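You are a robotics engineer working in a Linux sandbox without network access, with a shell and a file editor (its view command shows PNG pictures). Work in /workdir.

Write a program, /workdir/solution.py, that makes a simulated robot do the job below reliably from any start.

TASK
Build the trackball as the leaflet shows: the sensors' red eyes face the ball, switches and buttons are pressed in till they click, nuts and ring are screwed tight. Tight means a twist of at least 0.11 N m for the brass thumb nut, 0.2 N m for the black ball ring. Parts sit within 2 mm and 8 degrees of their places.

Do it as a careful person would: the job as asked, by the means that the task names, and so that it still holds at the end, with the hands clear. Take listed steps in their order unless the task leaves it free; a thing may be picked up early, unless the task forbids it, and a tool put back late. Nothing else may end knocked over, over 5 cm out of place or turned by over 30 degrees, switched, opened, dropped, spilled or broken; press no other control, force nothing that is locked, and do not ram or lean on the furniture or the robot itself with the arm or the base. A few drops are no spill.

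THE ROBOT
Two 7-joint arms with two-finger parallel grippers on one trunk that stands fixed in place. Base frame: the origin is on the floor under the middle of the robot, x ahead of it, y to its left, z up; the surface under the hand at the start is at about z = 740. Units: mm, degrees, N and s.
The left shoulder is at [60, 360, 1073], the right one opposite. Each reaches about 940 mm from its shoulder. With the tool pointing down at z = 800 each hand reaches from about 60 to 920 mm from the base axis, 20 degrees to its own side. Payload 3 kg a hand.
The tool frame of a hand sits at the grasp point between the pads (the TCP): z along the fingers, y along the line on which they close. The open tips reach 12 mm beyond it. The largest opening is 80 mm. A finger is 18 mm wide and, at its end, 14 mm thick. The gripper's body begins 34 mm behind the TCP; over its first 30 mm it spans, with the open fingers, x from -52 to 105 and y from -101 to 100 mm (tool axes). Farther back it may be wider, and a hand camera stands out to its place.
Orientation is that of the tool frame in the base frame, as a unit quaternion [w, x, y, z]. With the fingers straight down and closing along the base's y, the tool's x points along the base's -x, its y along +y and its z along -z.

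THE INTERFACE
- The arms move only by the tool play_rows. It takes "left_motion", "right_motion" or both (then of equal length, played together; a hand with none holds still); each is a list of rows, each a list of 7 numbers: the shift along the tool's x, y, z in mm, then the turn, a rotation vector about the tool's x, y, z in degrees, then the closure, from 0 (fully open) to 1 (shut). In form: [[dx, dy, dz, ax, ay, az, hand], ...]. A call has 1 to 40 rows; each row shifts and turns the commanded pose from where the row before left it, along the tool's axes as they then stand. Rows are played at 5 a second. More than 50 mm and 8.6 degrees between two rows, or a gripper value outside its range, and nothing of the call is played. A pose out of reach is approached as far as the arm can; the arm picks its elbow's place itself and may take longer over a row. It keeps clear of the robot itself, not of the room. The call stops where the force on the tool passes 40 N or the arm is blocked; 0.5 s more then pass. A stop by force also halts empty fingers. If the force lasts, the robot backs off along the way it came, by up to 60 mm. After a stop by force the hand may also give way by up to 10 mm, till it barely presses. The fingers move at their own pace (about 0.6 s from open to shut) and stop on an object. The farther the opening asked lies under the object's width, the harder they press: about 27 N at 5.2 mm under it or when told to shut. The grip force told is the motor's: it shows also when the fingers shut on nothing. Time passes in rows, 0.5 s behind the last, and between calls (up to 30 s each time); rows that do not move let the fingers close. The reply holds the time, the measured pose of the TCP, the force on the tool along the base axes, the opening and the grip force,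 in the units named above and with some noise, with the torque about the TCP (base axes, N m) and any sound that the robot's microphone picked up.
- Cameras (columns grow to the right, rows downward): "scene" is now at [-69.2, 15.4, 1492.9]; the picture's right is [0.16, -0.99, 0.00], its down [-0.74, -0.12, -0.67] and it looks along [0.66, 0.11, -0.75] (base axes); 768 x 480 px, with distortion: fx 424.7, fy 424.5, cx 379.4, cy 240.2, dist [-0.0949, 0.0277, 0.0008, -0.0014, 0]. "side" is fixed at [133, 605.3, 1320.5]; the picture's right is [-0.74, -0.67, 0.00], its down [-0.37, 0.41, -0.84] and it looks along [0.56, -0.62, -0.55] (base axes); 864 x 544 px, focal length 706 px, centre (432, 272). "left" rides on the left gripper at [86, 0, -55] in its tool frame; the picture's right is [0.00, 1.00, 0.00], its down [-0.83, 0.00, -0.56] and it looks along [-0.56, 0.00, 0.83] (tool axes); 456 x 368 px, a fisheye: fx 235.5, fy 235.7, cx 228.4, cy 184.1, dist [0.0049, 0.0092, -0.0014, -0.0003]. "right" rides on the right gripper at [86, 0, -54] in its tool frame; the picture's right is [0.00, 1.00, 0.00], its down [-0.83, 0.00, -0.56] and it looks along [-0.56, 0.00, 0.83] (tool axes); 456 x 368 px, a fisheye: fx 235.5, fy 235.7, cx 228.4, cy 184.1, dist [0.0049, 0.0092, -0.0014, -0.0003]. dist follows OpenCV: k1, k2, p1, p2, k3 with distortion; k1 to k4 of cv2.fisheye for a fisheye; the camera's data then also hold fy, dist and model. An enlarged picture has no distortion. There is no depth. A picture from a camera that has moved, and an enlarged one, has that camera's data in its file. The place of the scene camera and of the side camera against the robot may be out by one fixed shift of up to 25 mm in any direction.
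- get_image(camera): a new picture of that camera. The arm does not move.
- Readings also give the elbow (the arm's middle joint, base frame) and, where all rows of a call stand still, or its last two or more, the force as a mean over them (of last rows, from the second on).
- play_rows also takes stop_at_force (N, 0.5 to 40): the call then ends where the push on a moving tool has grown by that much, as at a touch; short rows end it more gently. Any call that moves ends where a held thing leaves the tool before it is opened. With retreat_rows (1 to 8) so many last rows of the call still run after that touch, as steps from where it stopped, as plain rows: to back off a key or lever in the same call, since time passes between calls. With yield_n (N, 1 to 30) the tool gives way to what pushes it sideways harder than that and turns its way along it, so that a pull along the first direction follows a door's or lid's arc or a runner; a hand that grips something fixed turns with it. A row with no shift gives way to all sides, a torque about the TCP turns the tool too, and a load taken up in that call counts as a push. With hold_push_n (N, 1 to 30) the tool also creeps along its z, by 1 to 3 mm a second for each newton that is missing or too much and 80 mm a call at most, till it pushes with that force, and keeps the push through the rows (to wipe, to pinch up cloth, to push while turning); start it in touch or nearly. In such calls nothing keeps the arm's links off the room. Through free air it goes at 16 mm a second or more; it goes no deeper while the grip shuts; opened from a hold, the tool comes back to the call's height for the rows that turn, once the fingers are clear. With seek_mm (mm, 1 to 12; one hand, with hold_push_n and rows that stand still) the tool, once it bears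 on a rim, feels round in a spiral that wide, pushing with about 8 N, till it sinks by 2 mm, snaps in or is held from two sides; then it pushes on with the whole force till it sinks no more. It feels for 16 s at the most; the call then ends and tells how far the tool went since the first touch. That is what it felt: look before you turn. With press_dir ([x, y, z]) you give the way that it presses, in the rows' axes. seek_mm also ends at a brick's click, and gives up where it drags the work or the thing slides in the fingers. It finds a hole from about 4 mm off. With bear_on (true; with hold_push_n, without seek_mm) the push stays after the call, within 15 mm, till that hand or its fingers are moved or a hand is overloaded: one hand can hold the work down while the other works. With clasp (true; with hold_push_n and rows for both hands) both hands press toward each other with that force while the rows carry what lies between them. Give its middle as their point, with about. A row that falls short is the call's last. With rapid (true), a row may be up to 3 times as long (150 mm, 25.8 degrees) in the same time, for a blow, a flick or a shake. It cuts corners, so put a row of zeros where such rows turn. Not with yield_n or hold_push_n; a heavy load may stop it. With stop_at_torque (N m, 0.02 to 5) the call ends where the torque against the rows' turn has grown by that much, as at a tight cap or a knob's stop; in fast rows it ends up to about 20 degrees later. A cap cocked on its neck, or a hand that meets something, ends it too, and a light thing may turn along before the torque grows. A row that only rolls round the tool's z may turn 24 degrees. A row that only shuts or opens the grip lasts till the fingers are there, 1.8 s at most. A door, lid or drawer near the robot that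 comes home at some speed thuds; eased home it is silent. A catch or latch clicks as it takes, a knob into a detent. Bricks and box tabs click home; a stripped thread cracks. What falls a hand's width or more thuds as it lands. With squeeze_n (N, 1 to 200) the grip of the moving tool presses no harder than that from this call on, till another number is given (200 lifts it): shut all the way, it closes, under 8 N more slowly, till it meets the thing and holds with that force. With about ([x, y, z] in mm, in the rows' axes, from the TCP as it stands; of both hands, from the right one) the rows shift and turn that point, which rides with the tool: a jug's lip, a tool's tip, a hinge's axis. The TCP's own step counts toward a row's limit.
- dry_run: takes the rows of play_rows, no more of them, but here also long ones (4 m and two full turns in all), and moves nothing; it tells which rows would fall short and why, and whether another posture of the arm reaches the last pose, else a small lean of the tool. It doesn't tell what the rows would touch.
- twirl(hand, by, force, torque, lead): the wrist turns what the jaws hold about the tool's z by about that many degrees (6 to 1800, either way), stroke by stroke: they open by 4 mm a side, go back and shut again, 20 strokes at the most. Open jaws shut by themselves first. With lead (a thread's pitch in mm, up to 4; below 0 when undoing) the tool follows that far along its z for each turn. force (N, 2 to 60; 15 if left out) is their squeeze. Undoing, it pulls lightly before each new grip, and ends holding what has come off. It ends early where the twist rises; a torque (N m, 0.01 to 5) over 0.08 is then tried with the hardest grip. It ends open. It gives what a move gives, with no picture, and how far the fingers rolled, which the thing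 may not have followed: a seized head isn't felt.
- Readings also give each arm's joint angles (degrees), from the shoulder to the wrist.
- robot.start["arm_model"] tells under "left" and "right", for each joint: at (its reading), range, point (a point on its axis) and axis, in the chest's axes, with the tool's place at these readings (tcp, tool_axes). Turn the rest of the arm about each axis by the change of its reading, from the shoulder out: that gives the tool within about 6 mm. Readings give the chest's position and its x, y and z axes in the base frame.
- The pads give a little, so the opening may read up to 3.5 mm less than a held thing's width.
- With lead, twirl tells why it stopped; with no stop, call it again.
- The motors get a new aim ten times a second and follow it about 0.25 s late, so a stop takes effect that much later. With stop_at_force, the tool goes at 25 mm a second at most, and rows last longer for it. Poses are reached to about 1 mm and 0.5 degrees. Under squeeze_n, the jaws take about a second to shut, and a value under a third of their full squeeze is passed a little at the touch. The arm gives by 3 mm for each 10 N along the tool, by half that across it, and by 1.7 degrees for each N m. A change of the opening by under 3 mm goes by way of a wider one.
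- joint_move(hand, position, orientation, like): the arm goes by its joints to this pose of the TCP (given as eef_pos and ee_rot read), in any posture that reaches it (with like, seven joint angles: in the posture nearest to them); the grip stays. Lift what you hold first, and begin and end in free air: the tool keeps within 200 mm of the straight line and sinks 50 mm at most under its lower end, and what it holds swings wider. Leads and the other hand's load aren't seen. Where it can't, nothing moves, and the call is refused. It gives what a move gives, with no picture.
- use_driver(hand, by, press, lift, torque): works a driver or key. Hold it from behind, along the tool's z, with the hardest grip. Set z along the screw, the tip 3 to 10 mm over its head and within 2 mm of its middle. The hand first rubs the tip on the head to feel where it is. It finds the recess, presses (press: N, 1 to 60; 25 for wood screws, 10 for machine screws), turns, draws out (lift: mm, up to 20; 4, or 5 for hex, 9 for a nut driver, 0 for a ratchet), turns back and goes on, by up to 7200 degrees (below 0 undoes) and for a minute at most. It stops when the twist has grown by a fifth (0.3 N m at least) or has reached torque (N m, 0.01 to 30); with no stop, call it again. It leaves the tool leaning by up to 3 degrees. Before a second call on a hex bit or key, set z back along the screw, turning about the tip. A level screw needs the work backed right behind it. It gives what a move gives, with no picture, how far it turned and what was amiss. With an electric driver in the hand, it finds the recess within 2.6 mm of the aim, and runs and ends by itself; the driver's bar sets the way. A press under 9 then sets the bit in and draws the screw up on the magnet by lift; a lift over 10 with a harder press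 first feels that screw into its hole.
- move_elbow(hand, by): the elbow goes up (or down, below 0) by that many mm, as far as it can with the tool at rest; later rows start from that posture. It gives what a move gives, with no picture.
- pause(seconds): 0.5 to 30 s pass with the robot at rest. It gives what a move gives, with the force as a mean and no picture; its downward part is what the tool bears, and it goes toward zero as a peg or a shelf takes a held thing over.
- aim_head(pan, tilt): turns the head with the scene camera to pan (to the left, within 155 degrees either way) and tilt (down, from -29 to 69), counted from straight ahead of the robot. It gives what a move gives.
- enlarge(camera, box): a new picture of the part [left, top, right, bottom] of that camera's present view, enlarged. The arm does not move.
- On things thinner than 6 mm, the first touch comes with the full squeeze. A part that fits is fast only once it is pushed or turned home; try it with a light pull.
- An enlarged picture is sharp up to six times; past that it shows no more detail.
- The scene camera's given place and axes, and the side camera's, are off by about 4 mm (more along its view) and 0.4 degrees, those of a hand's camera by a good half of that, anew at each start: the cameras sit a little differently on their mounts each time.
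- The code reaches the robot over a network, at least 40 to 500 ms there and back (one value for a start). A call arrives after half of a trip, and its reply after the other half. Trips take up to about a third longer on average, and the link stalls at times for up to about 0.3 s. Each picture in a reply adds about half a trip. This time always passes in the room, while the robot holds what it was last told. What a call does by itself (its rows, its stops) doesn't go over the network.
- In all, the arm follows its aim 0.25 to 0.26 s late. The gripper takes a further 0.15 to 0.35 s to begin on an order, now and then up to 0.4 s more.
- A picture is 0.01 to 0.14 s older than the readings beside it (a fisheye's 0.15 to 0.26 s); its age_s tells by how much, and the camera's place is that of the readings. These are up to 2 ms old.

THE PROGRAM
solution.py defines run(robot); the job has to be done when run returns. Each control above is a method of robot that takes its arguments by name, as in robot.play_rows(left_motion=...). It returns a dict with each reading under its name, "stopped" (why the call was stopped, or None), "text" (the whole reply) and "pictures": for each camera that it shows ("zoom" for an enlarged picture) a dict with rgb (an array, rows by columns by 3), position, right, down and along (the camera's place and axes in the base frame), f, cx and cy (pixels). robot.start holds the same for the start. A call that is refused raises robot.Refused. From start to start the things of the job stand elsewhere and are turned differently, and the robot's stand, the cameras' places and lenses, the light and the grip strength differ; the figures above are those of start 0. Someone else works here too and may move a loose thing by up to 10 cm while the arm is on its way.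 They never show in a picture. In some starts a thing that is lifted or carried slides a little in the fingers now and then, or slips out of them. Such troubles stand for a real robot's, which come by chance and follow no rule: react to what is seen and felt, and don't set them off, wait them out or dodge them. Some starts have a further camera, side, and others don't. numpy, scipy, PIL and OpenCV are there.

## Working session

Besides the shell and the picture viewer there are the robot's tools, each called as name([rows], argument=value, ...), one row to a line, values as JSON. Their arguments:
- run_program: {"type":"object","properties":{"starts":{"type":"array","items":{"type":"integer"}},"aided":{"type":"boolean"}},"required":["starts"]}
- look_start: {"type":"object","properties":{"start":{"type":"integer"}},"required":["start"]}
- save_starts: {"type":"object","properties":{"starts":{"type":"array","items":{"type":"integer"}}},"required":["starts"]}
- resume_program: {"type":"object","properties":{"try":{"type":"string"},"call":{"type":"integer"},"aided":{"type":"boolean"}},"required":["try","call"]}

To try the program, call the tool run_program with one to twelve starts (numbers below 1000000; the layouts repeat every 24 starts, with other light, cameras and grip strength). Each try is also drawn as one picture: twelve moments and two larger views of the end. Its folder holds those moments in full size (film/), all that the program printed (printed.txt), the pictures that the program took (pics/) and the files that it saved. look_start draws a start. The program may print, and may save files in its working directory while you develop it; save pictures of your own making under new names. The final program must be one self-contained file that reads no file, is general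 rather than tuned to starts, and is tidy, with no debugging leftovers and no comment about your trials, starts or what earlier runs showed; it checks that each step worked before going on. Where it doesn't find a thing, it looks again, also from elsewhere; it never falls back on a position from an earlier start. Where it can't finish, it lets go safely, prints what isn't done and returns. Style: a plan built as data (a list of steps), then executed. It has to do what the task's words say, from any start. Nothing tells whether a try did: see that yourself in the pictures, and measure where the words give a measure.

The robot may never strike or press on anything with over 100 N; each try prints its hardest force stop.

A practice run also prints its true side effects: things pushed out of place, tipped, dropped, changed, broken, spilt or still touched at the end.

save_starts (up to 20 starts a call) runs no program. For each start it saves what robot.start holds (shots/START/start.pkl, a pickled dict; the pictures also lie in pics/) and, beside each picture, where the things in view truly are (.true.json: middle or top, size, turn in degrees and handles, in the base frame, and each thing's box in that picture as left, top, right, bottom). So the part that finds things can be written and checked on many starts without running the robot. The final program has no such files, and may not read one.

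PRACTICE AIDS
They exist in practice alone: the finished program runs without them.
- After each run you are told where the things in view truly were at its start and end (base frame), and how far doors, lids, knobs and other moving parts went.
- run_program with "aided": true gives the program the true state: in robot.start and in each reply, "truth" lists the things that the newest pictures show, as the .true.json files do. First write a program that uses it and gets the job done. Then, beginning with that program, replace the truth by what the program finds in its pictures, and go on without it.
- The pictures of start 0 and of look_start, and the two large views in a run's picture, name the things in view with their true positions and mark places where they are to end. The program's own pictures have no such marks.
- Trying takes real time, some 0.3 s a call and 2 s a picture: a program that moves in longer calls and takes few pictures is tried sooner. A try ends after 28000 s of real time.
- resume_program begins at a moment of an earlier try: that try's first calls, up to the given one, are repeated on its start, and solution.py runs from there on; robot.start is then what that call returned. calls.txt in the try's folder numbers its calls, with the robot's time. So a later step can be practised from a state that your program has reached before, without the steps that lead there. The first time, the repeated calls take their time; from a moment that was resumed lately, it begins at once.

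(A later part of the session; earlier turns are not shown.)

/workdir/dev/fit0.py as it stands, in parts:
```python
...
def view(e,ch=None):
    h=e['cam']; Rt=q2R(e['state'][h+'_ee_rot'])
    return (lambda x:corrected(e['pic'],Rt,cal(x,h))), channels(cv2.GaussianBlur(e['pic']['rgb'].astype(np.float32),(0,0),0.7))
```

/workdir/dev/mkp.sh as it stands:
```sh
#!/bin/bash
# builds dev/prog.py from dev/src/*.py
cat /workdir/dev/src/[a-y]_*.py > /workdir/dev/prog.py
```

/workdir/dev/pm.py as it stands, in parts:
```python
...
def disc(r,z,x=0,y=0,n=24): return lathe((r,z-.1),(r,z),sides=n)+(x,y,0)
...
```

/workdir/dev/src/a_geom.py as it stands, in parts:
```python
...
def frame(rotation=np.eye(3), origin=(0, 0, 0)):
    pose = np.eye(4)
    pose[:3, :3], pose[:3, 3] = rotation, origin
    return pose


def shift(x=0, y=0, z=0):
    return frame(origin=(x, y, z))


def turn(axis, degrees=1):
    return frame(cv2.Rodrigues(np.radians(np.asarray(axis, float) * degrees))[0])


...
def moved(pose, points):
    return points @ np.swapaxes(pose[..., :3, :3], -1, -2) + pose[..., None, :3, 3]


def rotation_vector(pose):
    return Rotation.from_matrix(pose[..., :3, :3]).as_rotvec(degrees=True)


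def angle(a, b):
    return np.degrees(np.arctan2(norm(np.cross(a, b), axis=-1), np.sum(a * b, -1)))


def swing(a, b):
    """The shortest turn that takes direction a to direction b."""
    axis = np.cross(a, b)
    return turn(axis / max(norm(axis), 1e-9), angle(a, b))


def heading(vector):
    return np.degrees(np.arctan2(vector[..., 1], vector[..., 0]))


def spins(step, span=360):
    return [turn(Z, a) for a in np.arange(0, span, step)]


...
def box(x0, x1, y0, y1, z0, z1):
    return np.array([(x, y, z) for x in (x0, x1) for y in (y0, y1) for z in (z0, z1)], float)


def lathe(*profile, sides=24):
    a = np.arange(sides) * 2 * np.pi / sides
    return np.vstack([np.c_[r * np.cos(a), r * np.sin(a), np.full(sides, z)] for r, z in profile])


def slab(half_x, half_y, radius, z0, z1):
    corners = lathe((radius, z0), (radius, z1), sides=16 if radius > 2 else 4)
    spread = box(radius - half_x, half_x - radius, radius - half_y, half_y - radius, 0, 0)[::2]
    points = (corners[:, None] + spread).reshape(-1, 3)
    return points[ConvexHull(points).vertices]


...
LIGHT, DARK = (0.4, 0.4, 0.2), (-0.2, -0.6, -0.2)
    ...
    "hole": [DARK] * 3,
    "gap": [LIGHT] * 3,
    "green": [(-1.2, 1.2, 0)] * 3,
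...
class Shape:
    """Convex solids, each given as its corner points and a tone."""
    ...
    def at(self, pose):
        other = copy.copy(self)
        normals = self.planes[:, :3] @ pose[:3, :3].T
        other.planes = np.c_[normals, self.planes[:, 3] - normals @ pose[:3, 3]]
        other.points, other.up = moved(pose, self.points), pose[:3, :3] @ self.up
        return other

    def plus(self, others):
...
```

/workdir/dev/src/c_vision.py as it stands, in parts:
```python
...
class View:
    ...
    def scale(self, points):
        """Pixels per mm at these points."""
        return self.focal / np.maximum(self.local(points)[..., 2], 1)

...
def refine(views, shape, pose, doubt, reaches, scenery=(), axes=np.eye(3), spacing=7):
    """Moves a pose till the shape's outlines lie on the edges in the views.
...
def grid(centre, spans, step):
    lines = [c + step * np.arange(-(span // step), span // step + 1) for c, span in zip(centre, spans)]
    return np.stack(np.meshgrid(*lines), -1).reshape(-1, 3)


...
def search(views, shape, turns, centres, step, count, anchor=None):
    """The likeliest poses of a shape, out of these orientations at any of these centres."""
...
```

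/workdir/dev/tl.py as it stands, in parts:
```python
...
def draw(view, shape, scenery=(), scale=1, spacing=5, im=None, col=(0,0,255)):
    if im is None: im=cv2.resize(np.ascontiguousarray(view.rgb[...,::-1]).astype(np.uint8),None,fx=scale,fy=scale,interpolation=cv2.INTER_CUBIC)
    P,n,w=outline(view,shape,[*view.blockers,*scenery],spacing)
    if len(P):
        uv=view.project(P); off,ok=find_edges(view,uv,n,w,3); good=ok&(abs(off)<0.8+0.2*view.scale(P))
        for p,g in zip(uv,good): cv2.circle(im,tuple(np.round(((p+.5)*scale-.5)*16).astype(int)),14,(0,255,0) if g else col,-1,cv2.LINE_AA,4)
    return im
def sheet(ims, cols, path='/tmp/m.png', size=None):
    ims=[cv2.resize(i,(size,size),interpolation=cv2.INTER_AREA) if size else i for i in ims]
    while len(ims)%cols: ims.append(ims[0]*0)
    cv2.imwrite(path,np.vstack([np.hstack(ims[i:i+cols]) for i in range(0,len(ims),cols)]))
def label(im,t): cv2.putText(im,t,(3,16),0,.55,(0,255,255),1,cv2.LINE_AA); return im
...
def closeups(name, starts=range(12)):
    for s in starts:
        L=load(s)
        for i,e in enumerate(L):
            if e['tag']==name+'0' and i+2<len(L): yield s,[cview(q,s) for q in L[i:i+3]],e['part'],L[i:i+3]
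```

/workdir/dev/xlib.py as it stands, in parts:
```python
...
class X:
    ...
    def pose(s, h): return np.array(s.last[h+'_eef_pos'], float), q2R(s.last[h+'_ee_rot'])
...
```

View /tmp/m.png

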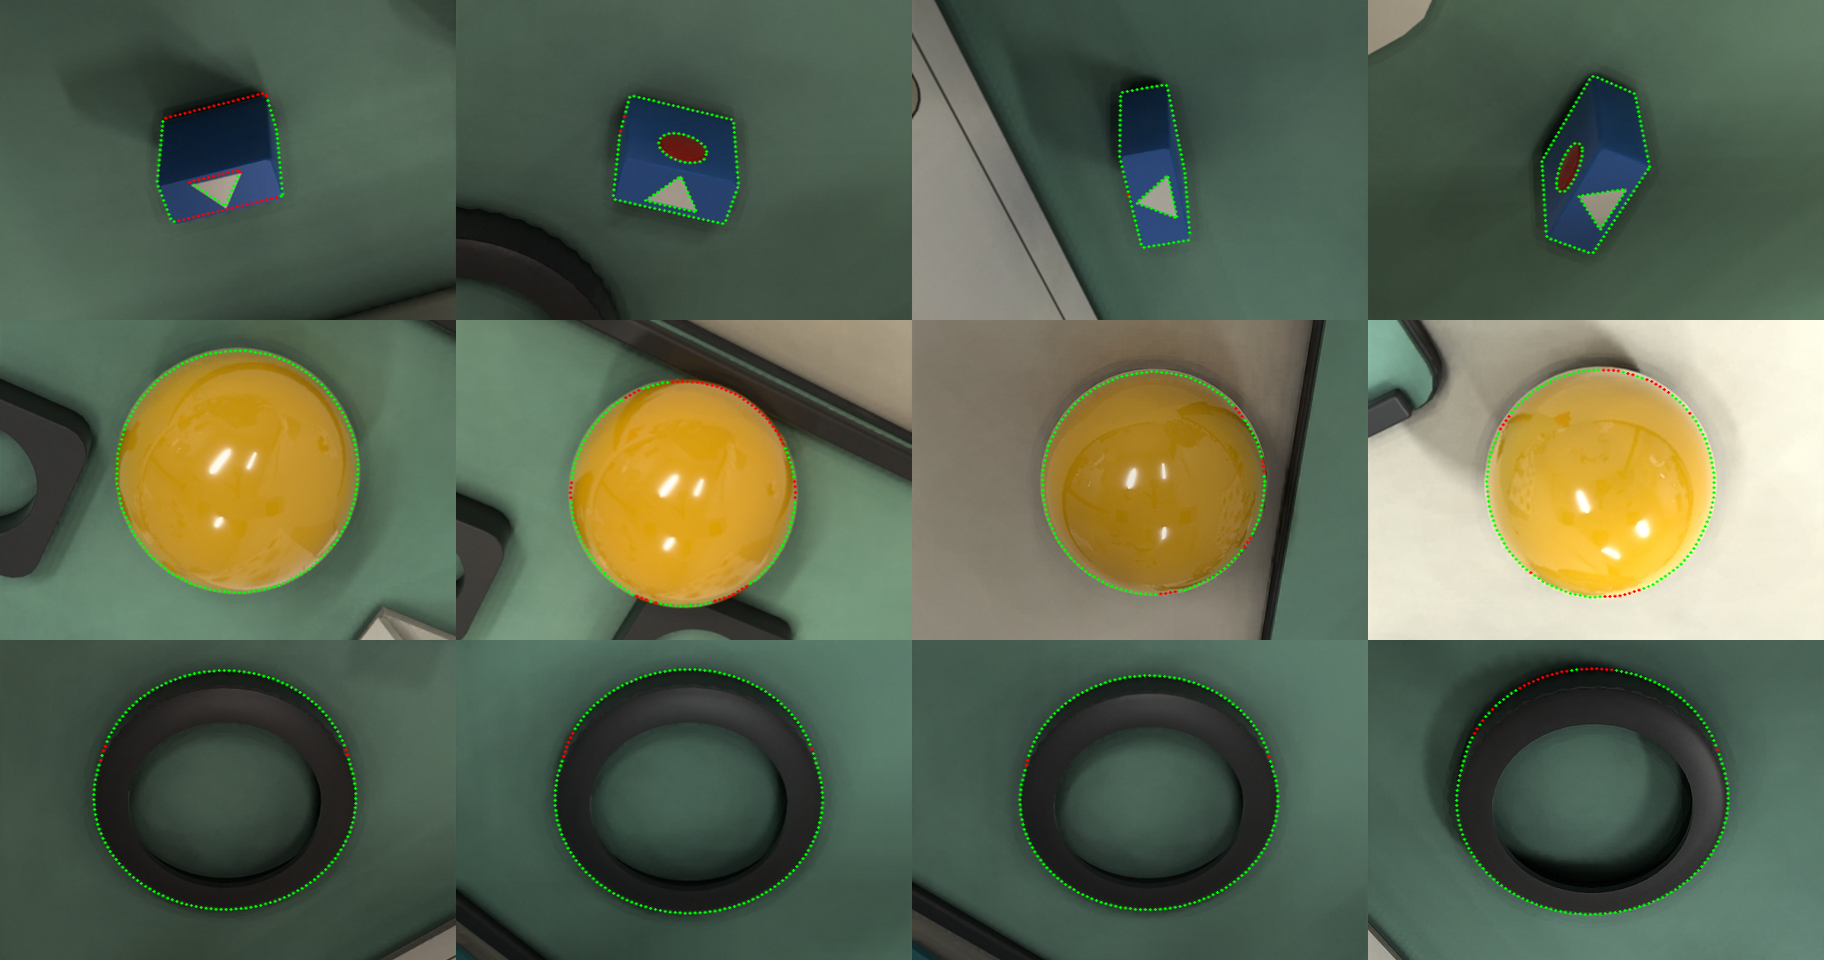

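```bash
cd /workdir/dev; python - <<'E'
s=open('src/a_geom.py').read()
s=s.replace('''    "gap": [LIGHT] * 3,''','''    "gap": [(-1.5, 2, -0.5), LIGHT, LIGHT],''')
s=s.replace('''def slab(half_x''','''def disc(radius, z, x=0, y=0):
    return lathe((radius, z - 0.1), (radius, z), sides=32 if radius > 10 else 16) + (x, y, 0)


def sphere(radius, count=300):
    z = np.linspace(-1, 1, count)
    a = np.arange(count) * np.pi * (3 - np.sqrt(5))
    return radius * np.c_[np.sqrt(1 - z * z) * np.cos(a), np.sqrt(1 - z * z) * np.sin(a), z]


def slab(half_x''')
open('src/a_geom.py','w').write(s)
E
cat > src/b_models.py <<'E'


def gripper(opening, inner=None):
    """The gripper in its tool frame, fingers first. With inner, the pads fill the way that they close."""
    near = (opening if inner is None else inner) / 2 + 0.1
    half, fingers = opening / 2, []
    tip = [(x * side, z) for x, z in ((8.6, -5.6), (8.6, 8.1), (7.55, 10.55), (5.1, 11.6)) for side in (1, -1)]
    arm = ((8.1, -5.6), (15.8, -5.6), (17.3, -25), (29.4, -25), (17.3, -35), (29.4, -35))
    for side in (1, -1):
        fingers += [(np.array([(x, side * y, z) for x, z in tip for y in (near, half + 9.6)]), "dark"),
                    (np.array([(x, side * (half + y), z) for x, z in tip for y in (9.6, 14.4)]), "unseen"),
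                    (np.array([(x, side * (half + y), z) for y, z in arm for x in (8.6, -8.6)]), "unseen")]
    return Shape(fingers)


PALM = Shape([(box(-24, 24, -101, 101, -100, -35), "unseen")])
HAND_BODY = PALM.plus([Shape([
    (box(-52, -24, -17, 17, -82, -44), "unseen"),
    (np.array([(x, y, z) for x, z in ((24, -50), (87, -46), (105, -72), (24, -95)) for y in (-14, 14)]), "unseen"),
    (lathe((50, -100), (60, -260), sides=12), "unseen")])])


def roller_cradles(height, tone):
    walls = [box(-9.9, 9.9, 17.6, 18.9, 0, height), box(7.65, 9.9, 11.5, 18.9, 0, height),
             box(-9.9, -7.65, 11.5, 18.9, 0, height), box(-9.9, 9.9, 11.5, 18.9, 0, 3.2)]
    return Shape([(wall * (1, side, 1), tone) for wall in walls for side in (1, -1)])


def wheel_fork(height, tone):
    return Shape([(box(-5.4, 5.4, 6 * side, 14 * side, 0, height), tone) for side in (1, -1)])


def round_ball(bearing, radius):
    """A frame on the chassis at this bearing and distance from the ball's axis, its x pointing outward."""
    return shift(26) @ turn(Z, bearing) @ shift(radius)


# The chassis, from the middle of its plate's top, with x toward the ball.
PLATE_HEIGHT = 12.4
STUDS = [(-67, 0), (66, 38), (66, -38)]
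SOCKETS = [(-34, 30), (-34, -30)]
POST = Shape([(lathe((4.5, 0), (4.5, 22), sides=16), "dark"),
              (lathe((2.5, 22), (2.5, 31.5), (1.5, 32.5), sides=12), "grey")])
CHASSIS = Shape([(slab(78.7, 50.7, 9.2, -9.6, 0), "dark"), (slab(22, 45, 2, 0, 0.3) + (-32, 0, 0), "green")]).plus(
    [Shape([(box(-7.3, 7.3, -12.25, 12.25, 0, 5.8), "raised")]).at(shift(*place)) for place in SOCKETS]
    + [Shape([(box(-6.45, 6.45, -11.35, 11.35, 0, 8.7), "raised")]).at(round_ball(a, 36.9)) for a in (60, -60)]
    + [roller_cradles(11.4, "raised").at(round_ball(a, 20.5)) for a in (0, 120, 240)]
    + [wheel_fork(20.2, "raised").at(shift(-34))]
    + [POST.at(shift(*place)) for place in STUDS])

# The work board, from the point on its mat under the wheel's holder.
TABLE_HEIGHT, MAT_THICKNESS = 740, 7
ON_ITS_SIDE = turn(X, 90)
RACKS = {"roller": [shift(x, 0, 11.8) @ ON_ITS_SIDE for x in (-68, -116, -164)],
         "wheel": [shift(0, 0, 15.8) @ ON_ITS_SIDE]}
HOLDERS = Shape([(slab(42, 18, 5, 0, 9.6) + (-95, 87, 0), "dark"), (slab(20, 20, 5, 0, 7.7) + (1, 87, 0), "dark")]).plus(
    [roller_cradles(10.6, "dark").at(shift(rack[0, 3])) for rack in RACKS["roller"]] + [wheel_fork(19.4, "dark")])
MAT = Shape([(slab(250, 280, 8, -MAT_THICKNESS, 0) + (40, -118, 0), "green")])
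RIMS = Shape([(box(-205, 285, y - 3.5, y + 3.5, 0, 4.5), "unseen") for y in (158.5, -394.5)])
LEAFLET = Shape([(np.array([(x, y, z) for x, z in ((93, 0), (237, 260), (290, 260), (290, 0)) for y in (-330, 94)]),
                  "unseen")])
BOARD = HOLDERS.plus([MAT, RIMS, LEAFLET])


# ---------------------------------------------------------------- the parts

DOWN = turn(Y, 180)
HALF_TURNS = [np.eye(4), turn(Z, 180), turn(X, 180), turn(Y, 180)]


def tilts(step, most):
    """Turns that point z evenly in all directions up to this far from upright."""
    counts = {a: max(1, round(360 * np.sin(np.radians(a)) / step)) for a in np.arange(0, most + 1, step)}
    return [spin @ turn(X, a) for a, count in counts.items() for spin in spins(360 / count)]


@dataclass(frozen=True, eq=False)
class Grip:
    """The tool's axes at the point of a part between the pads, that point's depth beyond the TCP, the width."""
    pose: np.ndarray
    width: float
    depth: float = 8
    fitting: bool = True


@dataclass(frozen=True, eq=False)
class Kind:
    """A kind of part. Its frame lies in its middle, or in the top of the cover."""
    name: str
    count: int
    shape: Shape
    grips: list
    attitudes: list    # the orientations to try when looking for it
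    rests: list        # how it can be set down, the way that it is fitted first
    same: list         # turns that make no difference
    hues: tuple = ()   # the range of its colour, if it has a clear one
    is_round: bool = True

    @property
    def radius(self):
        return norm(self.shape.points, axis=1).max()

    def tilt(self, pose):
        """How far the part is from the attitude in which it is fitted."""
        return 0 if self.name == "ball" else abs(angle(pose[:3, 2], Z) - angle(self.rests[0][:3, 2], Z))

    def nearest(self, seat, pose):
        """Of all poses in which the part sits in a seat, the one nearest to this pose."""
        if self.name == "ball":
            return frame(pose[:3, :3], seat[:3, 3])
        twins = [seat @ twin for twin in self.same]
        if self.is_round:
            twins = [frame((swing(pose[:3, 2], twin[:3, 2]) @ pose)[:3, :3], seat[:3, 3]) for twin in twins]
        return min(twins, key=lambda twin: norm(rotation_vector(inv(twin) @ pose)))


def block_grips(height, across_x, across_y):
    return [Grip(shift(z=z) @ turn(Z, yaw) @ DOWN, width, fitting=z > 0)
            for z in (height, -2) for yaw, width in ((90, across_x), (0, across_y))]


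UPRIGHT = [np.eye(4)]
BLOCK_RESTS = UPRIGHT + [turn(axis, a) for axis in (X, Y) for a in (90, -90)]
BLOCK_ATTITUDES = ([spin @ rest for rest in (np.eye(4), turn(X, 90), turn(Y, 90)) for spin in spins(10, 180)]
                   + [tilt @ spin for tilt in tilts(22.5, 90)[1:] for spin in spins(22.5, 180)])

ROLLER = Kind(
    "roller", 3,
    Shape([(lathe((5, -11.2), (5, 11.2)), "grey")]
          + [(lathe((6.7, 11.2), (7, 11.5), (7, 15.6), (6.7, 15.9)) * (1, 1, end), "grey") for end in (1, -1)]),
    [Grip(turn(X, 90) @ turn(Z, 90), 10, 7)],
    [spin @ ON_ITS_SIDE for spin in spins(10, 180)] + tilts(15, 75), [ON_ITS_SIDE], HALF_TURNS[::2])
WHEEL = Kind(
    "wheel", 1,
    Shape([(lathe((13, -4.5), (14, -3.5), (14, 3.5), (13, 4.5), sides=32), "grey"),
           (lathe((2.5, -10.8), (2.5, 10.8), sides=12), "light"), (disc(9.5, 4.6), "white"), (disc(9.5, -4.5), "white")]),
    [Grip(shift(y=10) @ turn(X, 90), 9), Grip(turn(X, 90) @ turn(Z, 90), 28, fitting=False)],
    ROLLER.attitudes, [ON_ITS_SIDE], HALF_TURNS[::2])
SENSOR = Kind(
    "sensor", 2,
    Shape([(slab(8.9, 3.9, 0.35, -10.1, 10.1), "blue"),
           (np.array([(x, y, z) for x, y in ((-4, 2.6), (4, 2.6), (0, -3)) for z in (10.1, 10.2)]), "light"),
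           (moved(shift(0, -3.9, 3.6) @ turn(X, 90), lathe((3.8, 0), (3.8, 0.45), sides=16)), "red")]),
    block_grips(7.5, 18, 8), BLOCK_ATTITUDES, BLOCK_RESTS, UPRIGHT, (205, 250), is_round=False)
SWITCH = Kind(
    "switch", 2,
    Shape([(slab(9.8, 4.8, 0.3, -7.2, 7.1), "teal"), (box(-2.4, 2.4, -1.4, 1.4, 7.1, 8.6), "light"),
           (box(-7, 7, -3, 3, -8.5, -7.2), "unseen")]),
    block_grips(3, 20, 10), BLOCK_ATTITUDES, BLOCK_RESTS, HALF_TURNS[:2], (168, 200), is_round=False)
COVER = Kind(
    "cover", 1,
    Shape([(slab(79.1, 51.1, 9.1, -23.4, 0), "white"), (lathe((24.5, 0), (24.5, 3.3), sides=32) + (26, 0, 0), "unseen"),
           (disc(22.7, 3.4, 26), "hole"), (box(-48.45, -19.55, -6, 6, 0, 0.1), "hole"),
           (box(-72, 72, -44, 44, -25.5, -23.4), "unseen")]
          + [(disc(2.95, 0.1, *place), "hole") for place in STUDS]
          + [(disc(12.15, 0.1, *place), "hole") for place in SOCKETS]),
    [Grip(shift(26, y, -3) @ DOWN, 30) for y in (35.8, -35.8)], spins(5), UPRIGHT, UPRIGHT, is_round=False)
NUT = Kind(
    "nut", 3,
    Shape([(lathe((5.8, -9.1), (5.8, -3)), "yellow"), (lathe((5.8, -3), (8.9, -0.9), (8.9, 7.9), (5.2, 9)), "yellow")]),
    [Grip(shift(z=3.5) @ DOWN, 17.8)], tilts(15, 180), UPRIGHT + [ON_ITS_SIDE], UPRIGHT, (25, 65))
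BALL = Kind(
    "ball", 1, Shape([(sphere(21.85), "yellow")]), [Grip(DOWN, 44, 6)], UPRIGHT, UPRIGHT, UPRIGHT, (25, 65))
RING = Kind(
    "ring", 1,
    Shape([(lathe((29.4, -5), (29.4, 3.2), sides=48), "black"), (disc(20.8, 3.3), "gap")]),
    [Grip(DOWN, 58.5, 8.2)], tilts(12, 36), UPRIGHT, UPRIGHT)
BUTTON = Kind(
    "button", 2,
    Shape([(lathe((10, -8.7), (11.65, -7), (11.65, -1.5)), "red"),
           (lathe((13.55, -1.5), (13.85, -1.2), (13.85, 7.25), (12.5, 8.8), sides=32), "red"), (disc(10.2, 8.9), "light")]),
    [Grip(shift(z=3.5) @ DOWN, 27.8)], tilts(15, 180), UPRIGHT + [ON_ITS_SIDE], UPRIGHT, (-20, 15))
KINDS = [COVER, BALL, RING, BUTTON, SENSOR, SWITCH, NUT, WHEEL, ROLLER]
E
cat >> src/c_vision.py <<'E'


def recognise(views, kind, guess, span, scenery=()):
    """The best pose of a part of this kind within span of a guess, whichever way it lies."""
    step = max(1.3, kind.radius / 30, 1.2 / max(view.scale(guess) for view in views))
    fit_from = lambda pose, reaches: refine(views, kind.shape, pose, (5, 5, 5, 12, 12, 12), reaches, scenery)
    poses = search(views, kind.shape, kind.attitudes, grid(guess, (span, span, 10), step), step, 3)
    best = max((fit_from(pose, (2 * step, 1.5 * step, step, 0.6)) for pose in poses), key=lambda fit: fit.merit)
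    if kind.attitudes is BLOCK_ATTITUDES:
        best = max((fit_from(best.pose @ flip, (1.2, 0.6)) for flip in HALF_TURNS), key=lambda fit: fit.merit)
    return best
E
./mkp.sh; cat > t8.py <<'E'
from tl import *
K={k.name:k for k in KINDS}; rng=np.random.default_rng(0)
for name in sys.argv[1:]:
    k=K[name]; ims=[]; t0=time.time(); Q=[]; Dd=[]; A=[]
    for s,V,t,E in closeups(name):
        g=np.array(t['centre'])+rng.uniform(-5,5,3)+((0,0,11) if name=='cover' else 0)
        b=recognise(V[:2],k,g,12); tilt=angle(b.pose[:3,2],Z); d=b.pose[:3,3]-t['centre']; Q.append(b.quality); Dd.append(d)
        dt=abs(tilt-(90 if name in('roller','wheel') else t['tilt'])); dy=(heading(b.pose[:3,0])-t['yaw']-90*(name=='cover')+90)%180-90 if not k.is_round and t['tilt']<5 else 0
        if name=='sensor' and t['tilt']<5: dy=(heading(b.pose[:3,0])-t['yaw']+180)%360-180
        A.append((dt,dy))
        bad=dt>3 and name!='ball' or b.quality<.7 or abs(d[:2]).max()>1.3 or abs(dy)>2
        if bad: print(name,s,'BAD',d,round(tilt,1),t['tilt'],round(dy,1),round(b.quality,2)); ims+=[label(draw(v,k.shape.at(b.pose)),f'{name}{s} {b.quality:.2f}') for v in V[:2]]
    print(name,len(Q),'q',np.mean(Q).round(2),np.min(Q).round(2),'d',np.median(Dd,0),np.std(Dd,0),'ang',np.sqrt(np.mean(np.square(A),0)),'t',round((time.time()-t0)/len(Q),2))
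    if ims: sheet(ims[:8],4,f'/tmp/{name}.png')
E
python t8.py sensor switch button nut > /tmp/o1 2>&1 & python t8.py ring ball roller wheel cover > /tmp/o2 2>&1; wait; cat /tmp/o1 /tmp/o2
```

```text
sensor 24 q 0.95 0.87 d [0.18 0.06 0.37] [0.3  0.29 0.4 ] ang [0.52 0.38] t 0.79
switch 24 q 0.95 0.87 d [-0.03  0.08  0.07] [0.28 0.28 0.49] ang [0.47 0.39] t 0.63
button 0 BAD [-1.8   0.12  3.94] 137.1 0 0 0.67
button 0 BAD [-1.91 -0.16  4.11] 138.8 0 0 0.75
button 1 BAD [-0.69 -0.73  1.43] 161.9 50 0 0.62
button 1 BAD [-0.97 -0.45  4.15] 150.2 0 0 0.63
button 2 BAD [-0.24  0.01  4.45] 162.0 0 0 0.71
button 2 BAD [-0.26  0.47  4.62] 163.1 0 0 0.7
button 3 BAD [-1.72 -0.31  3.59] 137.5 0 0 0.68
button 3 BAD [ 0.09 -0.01  4.16] 161.7 0 0 0.73
button 4 BAD [-1.83  1.72  2.84] 122.8 23 0 0.73
button 4 BAD [-0.66  0.01  3.64] 162.5 0 0 0.72
button 5 BAD [-1.36  1.03  3.62] 134.1 0 0 0.82
button 5 BAD [-1.46  0.03  3.02] 144.5 8 0 0.66
button 6 BAD [-1.74  0.91  3.59] 136.9 0 0 0.68
button 6 BAD [-0.85 -0.11  3.79] 151.0 0 0 0.7
button 7 BAD [-1.46  0.33  3.65] 154.9 0 0 0.66
button 8 BAD [-0.14  0.86  4.47] 148.0 0 0 0.7
button 8 BAD [-1.61  1.51  3.77] 128.9 23 0 0.7
button 9 BAD [-1.15 -0.52  3.15] 160.6 71 0 0.55
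button 9 BAD [-1.41 -0.89  4.78] 138.0 6 0 0.7
button 10 BAD [-1.26  0.62  3.92] 139.4 0 0 0.71
button 10 BAD [0.18 0.65 5.04] 164.0 0 0 0.74
button 11 BAD [-0.28 -0.02  4.18] 163.3 0 0 0.71
button 11 BAD [-0.81 -0.38  4.09] 162.4 0 0 0.75
button 24 q 0.7 0.55 d [-1.06  0.01  3.85] [0.75 0.67 1.06] ang [139.56   0.  ] t 0.48
nut 36 q 0.96 0.91 d [-0.05  0.18 -0.23] [0.18 0.21 0.29] ang [0.38 0.  ] t 0.36
ring 12 q 0.83 0.81 d [-0.09 -0.02  0.28] [0.2  0.23 0.2 ] ang [0.76 0.  ] t 0.25
ball 12 q 0.87 0.73 d [-0.02  0.11 -0.06] [0.26 0.38 0.41] ang [26.  0.] t 0.05
roller 24 q 0.91 0.86 d [ 0.38  0.08 -0.24] [0.16 0.15 0.33] ang [0.27 0.  ] t 0.25
wheel 12 q 0.85 0.81 d [ 0.19  0.14 -0.06] [0.19 0.18 0.29] ang [0.11 0.  ] t 0.44
cover 12 q 0.98 0.9 d [ 0.11 -0.06 10.57] [0.37 0.33 0.24] ang [0.24 0.34] t 0.5
```

```bash
cd /workdir/dev; ls -la . src; cat src/a_geom.py
```

```text
.:
total 280
drwxr-xr-x 3 agent agent  4096 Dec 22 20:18 .
drwxr-xr-x 7 agent agent  4096 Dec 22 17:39 ..
-rw-r--r-- 1 agent agent  8005 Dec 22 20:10 Ms.pkl
-rw-r--r-- 1 agent agent   884 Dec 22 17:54 an4.py
-rw-r--r-- 1 agent agent   933 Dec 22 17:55 an4b.py
-rw-r--r-- 1 agent agent  1342 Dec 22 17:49 base0.json
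-rw-r--r-- 1 agent agent  1333 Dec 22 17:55 base1.json
-rw-r--r-- 1 agent agent  2725 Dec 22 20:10 cal.pkl
-rw-r--r-- 1 agent agent   312 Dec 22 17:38 dump.py
-rw-r--r-- 1 agent agent   893 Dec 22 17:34 e1.py
-rw-r--r-- 1 agent agent  1656 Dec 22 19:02 e10.py
-rw-r--r-- 1 agent agent  1896 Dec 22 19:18 e11.py
-rw-r--r-- 1 agent agent  1118 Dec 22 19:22 e12.py
-rw-r--r-- 1 agent agent  3606 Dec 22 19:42 e13.py
-rw-r--r-- 1 agent agent  1447 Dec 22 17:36 e2.py
-rw-r--r-- 1 agent agent  2047 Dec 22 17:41 e3.py
-rw-r--r-- 1 agent agent  1345 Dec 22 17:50 e4.py
-rw-r--r-- 1 agent agent  1626 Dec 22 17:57 e5.py
-rw-r--r-- 1 agent agent  1314 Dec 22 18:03 e6.py
-rw-r--r-- 1 agent agent   794 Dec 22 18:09 e7.py
-rw-r--r-- 1 agent agent  1006 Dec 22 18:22 e8.py
-rw-r--r-- 1 agent agent  1598 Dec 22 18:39 e9.py
-rw-r--r-- 1 agent agent   509 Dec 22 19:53 fing.py
-rw-r--r-- 1 agent agent  5154 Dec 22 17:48 fit0.py
-rw-r--r-- 1 agent agent  2393 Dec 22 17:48 fitbase.py
-rw-r--r-- 1 agent agent  1105 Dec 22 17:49 fitbase2.py
-rw-r--r-- 1 agent agent  3138 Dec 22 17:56 fitparts.py
-rw-r--r-- 1 agent agent  1341 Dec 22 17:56 grip.py
-rw-r--r-- 1 agent agent   553 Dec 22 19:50 meas.py
-rw-r--r-- 1 agent agent  1560 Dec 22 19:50 meas2.py
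-rwxr-xr-x 1 agent agent    65 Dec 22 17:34 mk.sh
-rwxr-xr-x 1 agent agent   106 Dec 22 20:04 mkp.sh
-rw-r--r-- 1 agent agent   691 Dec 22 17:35 mont.py
-rw-r--r-- 1 agent agent  4117 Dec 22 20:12 mounts.pkl
-rw-r--r-- 1 agent agent  1511 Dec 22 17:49 o0.txt
-rw-r--r-- 1 agent agent  1514 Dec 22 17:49 o5.txt
-rw-r--r-- 1 agent agent 26871 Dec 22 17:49 perview.pkl
-rw-r--r-- 1 agent agent  5297 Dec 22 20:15 pm.py
-rw-r--r-- 1 agent agent 25574 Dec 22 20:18 prog.py
-rw-r--r-- 1 agent agent   675 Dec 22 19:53 sheet.py
drwxr-xr-x 2 agent agent  4096 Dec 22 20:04 src
-rw-r--r-- 1 agent agent   988 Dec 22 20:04 t1.py
-rw-r--r-- 1 agent agent   785 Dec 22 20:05 t2.py
-rw-r--r-- 1 agent agent  1455 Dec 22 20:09 t3.py
-rw-r--r-- 1 agent agent  1409 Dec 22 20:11 t4.py
-rw-r--r-- 1 agent agent  1686 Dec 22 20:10 t5.py
-rw-r--r-- 1 agent agent   903 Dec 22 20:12 t6.py
-rw-r--r-- 1 agent agent  1546 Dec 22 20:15 t7.py
-rw-r--r-- 1 agent agent  1188 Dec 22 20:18 t8.py
-rw-r--r-- 1 agent agent  3894 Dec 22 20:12 tl.py
-rw-r--r-- 1 agent agent  1634 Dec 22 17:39 vt.py
-rw-r--r-- 1 agent agent  8574 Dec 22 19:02 xlib.py

src:
total 40
drwxr-xr-x 2 agent agent  4096 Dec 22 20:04 .
drwxr-xr-x 3 agent agent  4096 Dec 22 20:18 ..
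-rw-r--r-- 1 agent agent  5655 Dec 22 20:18 a_geom.py
-rw-r--r-- 1 agent agent  8880 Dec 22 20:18 b_models.py
-rw-r--r-- 1 agent agent 11039 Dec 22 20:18 c_vision.py
"""Builds the trackball with two arms, guided by the cameras on the hands.

Units are mm, degrees, N and N m; a pose is a 4 x 4 matrix. The file reads from the bottom up:
PLAN lists the steps of the leaflet, Assembler carries them out, Planner chooses grips and paths,
Bench keeps track of where things are, Hand drives one arm, and the functions at the top measure
poses by fitting the outlines of simple solid models to pictures.
"""
import copy
from dataclasses import dataclass
from functools import lru_cache

import cv2
import numpy as np
from numpy.linalg import inv, norm
from scipy.spatial import ConvexHull
from scipy.spatial.transform import Rotation


# ---------------------------------------------------------------- frames

X, Y, Z = np.eye(3)


def frame(rotation=np.eye(3), origin=(0, 0, 0)):
    pose = np.eye(4)
    pose[:3, :3], pose[:3, 3] = rotation, origin
    return pose


def shift(x=0, y=0, z=0):
    return frame(origin=(x, y, z))


def turn(axis, degrees=1):
    return frame(cv2.Rodrigues(np.radians(np.asarray(axis, float) * degrees))[0])


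def about(point, motion):
    """The motion, carried out about a point instead of the origin."""
    return shift(*point) @ motion @ shift(*-point)


def moved(pose, points):
    return points @ np.swapaxes(pose[..., :3, :3], -1, -2) + pose[..., None, :3, 3]


def rotation_vector(pose):
    return Rotation.from_matrix(pose[..., :3, :3]).as_rotvec(degrees=True)


def angle(a, b):
    return np.degrees(np.arctan2(norm(np.cross(a, b), axis=-1), np.sum(a * b, -1)))


def swing(a, b):
    """The shortest turn that takes direction a to direction b."""
    axis = np.cross(a, b)
    return turn(axis / max(norm(axis), 1e-9), angle(a, b))


def heading(vector):
    return np.degrees(np.arctan2(vector[..., 1], vector[..., 0]))


def spins(step, span=360):
    return [turn(Z, a) for a in np.arange(0, span, step)]


# ---------------------------------------------------------------- solid models

def box(x0, x1, y0, y1, z0, z1):
    return np.array([(x, y, z) for x in (x0, x1) for y in (y0, y1) for z in (z0, z1)], float)


def lathe(*profile, sides=24):
    a = np.arange(sides) * 2 * np.pi / sides
    return np.vstack([np.c_[r * np.cos(a), r * np.sin(a), np.full(sides, z)] for r, z in profile])


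def disc(radius, z, x=0, y=0):
    return lathe((radius, z - 0.1), (radius, z), sides=32 if radius > 10 else 16) + (x, y, 0)


def sphere(radius, count=300):
    z = np.linspace(-1, 1, count)
    a = np.arange(count) * np.pi * (3 - np.sqrt(5))
    return radius * np.c_[np.sqrt(1 - z * z) * np.cos(a), np.sqrt(1 - z * z) * np.sin(a), z]


def slab(half_x, half_y, radius, z0, z1):
    corners = lathe((radius, z0), (radius, z1), sides=16 if radius > 2 else 4)
    spread = box(radius - half_x, half_x - radius, radius - half_y, half_y - radius, 0, 0)[::2]
    points = (corners[:, None] + spread).reshape(-1, 3)
    return points[ConvexHull(points).vertices]


# How a solid differs from what lies round it: weights on log R, G and B, of which the best counts.
LIGHT, DARK = (0.4, 0.4, 0.2), (-0.2, -0.6, -0.2)
TONES = {
    "light": [LIGHT, (1, 0, 0), (1, 0, 0)],
    "raised": [LIGHT] * 3,
    "dark": [DARK] * 3,
    "hole": [DARK] * 3,
    "gap": [(-1.5, 2, -0.5), LIGHT, LIGHT],
    "green": [(-1.2, 1.2, 0)] * 3,
    "blue": [(-0.3, -0.7, 1)] * 3,
    "teal": [(-1, 0.2, 0.8)] * 3,
    "red": [(1, -0.7, -0.3)] * 3,
    "yellow": [(0.7, 0.3, -1)] * 3,
    "grey": [(1, -1.4, 0.4), (0.16, 0.16, 0.08), (-0.16, -0.16, -0.08)],
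    "black": [(1.5, -2, 0.5), DARK, DARK],
    "white": [LIGHT, (0.8, 0.8, 0.4), (1, -1.4, 0.4)],
    "unseen": [(0, 0, 0)] * 3,
}


class Shape:
    """Convex solids, each given as its corner points and a tone."""

    def __init__(self, solids):
        faces = [np.unique(ConvexHull(points).equations.round(4), axis=0) for points, _ in solids]
        self.points = np.vstack([points for points, _ in solids])
        self.planes = np.vstack(faces)
        self.point_counts = [len(points) for points, _ in solids]
        self.plane_counts = [len(planes) for planes in faces]
        self.tones = [tone for _, tone in solids]
        self.up = Z

    def at(self, pose):
        other = copy.copy(self)
        normals = self.planes[:, :3] @ pose[:3, :3].T
        other.planes = np.c_[normals, self.planes[:, 3] - normals @ pose[:3, 3]]
        other.points, other.up = moved(pose, self.points), pose[:3, :3] @ self.up
        return other

    def plus(self, others):
        total = copy.copy(self)
        for other in others:
            total.points = np.vstack([total.points, other.points])
            total.planes = np.vstack([total.planes, other.planes])
            total.point_counts = total.point_counts + other.point_counts
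            total.plane_counts = total.plane_counts + other.plane_counts
            total.tones = total.tones + other.tones
        return total

    def solids(self):
        return np.split(self.points, np.cumsum(self.point_counts)[:-1])

    def first_hit(self, origin, rays):
        """For each ray the solid that it meets first (-1 for none) and how far along."""
        slope = (self.planes[:, :3] @ rays.T).astype(np.float32) + 1e-12
        reach = -(self.planes[:, :3] @ origin + self.planes[:, 3]).astype(np.float32)[:, None] / slope
        starts = np.cumsum([0] + self.plane_counts[:-1])
        enter = np.maximum.reduceat(np.where(slope < 0, reach, 0), starts)
        leave = np.minimum.reduceat(np.where(slope > 0, reach, np.inf), starts)
        enter[enter >= leave] = np.inf
        distance = enter.min(0)
        return np.where(np.isfinite(distance), enter.argmin(0), -1), distance
```

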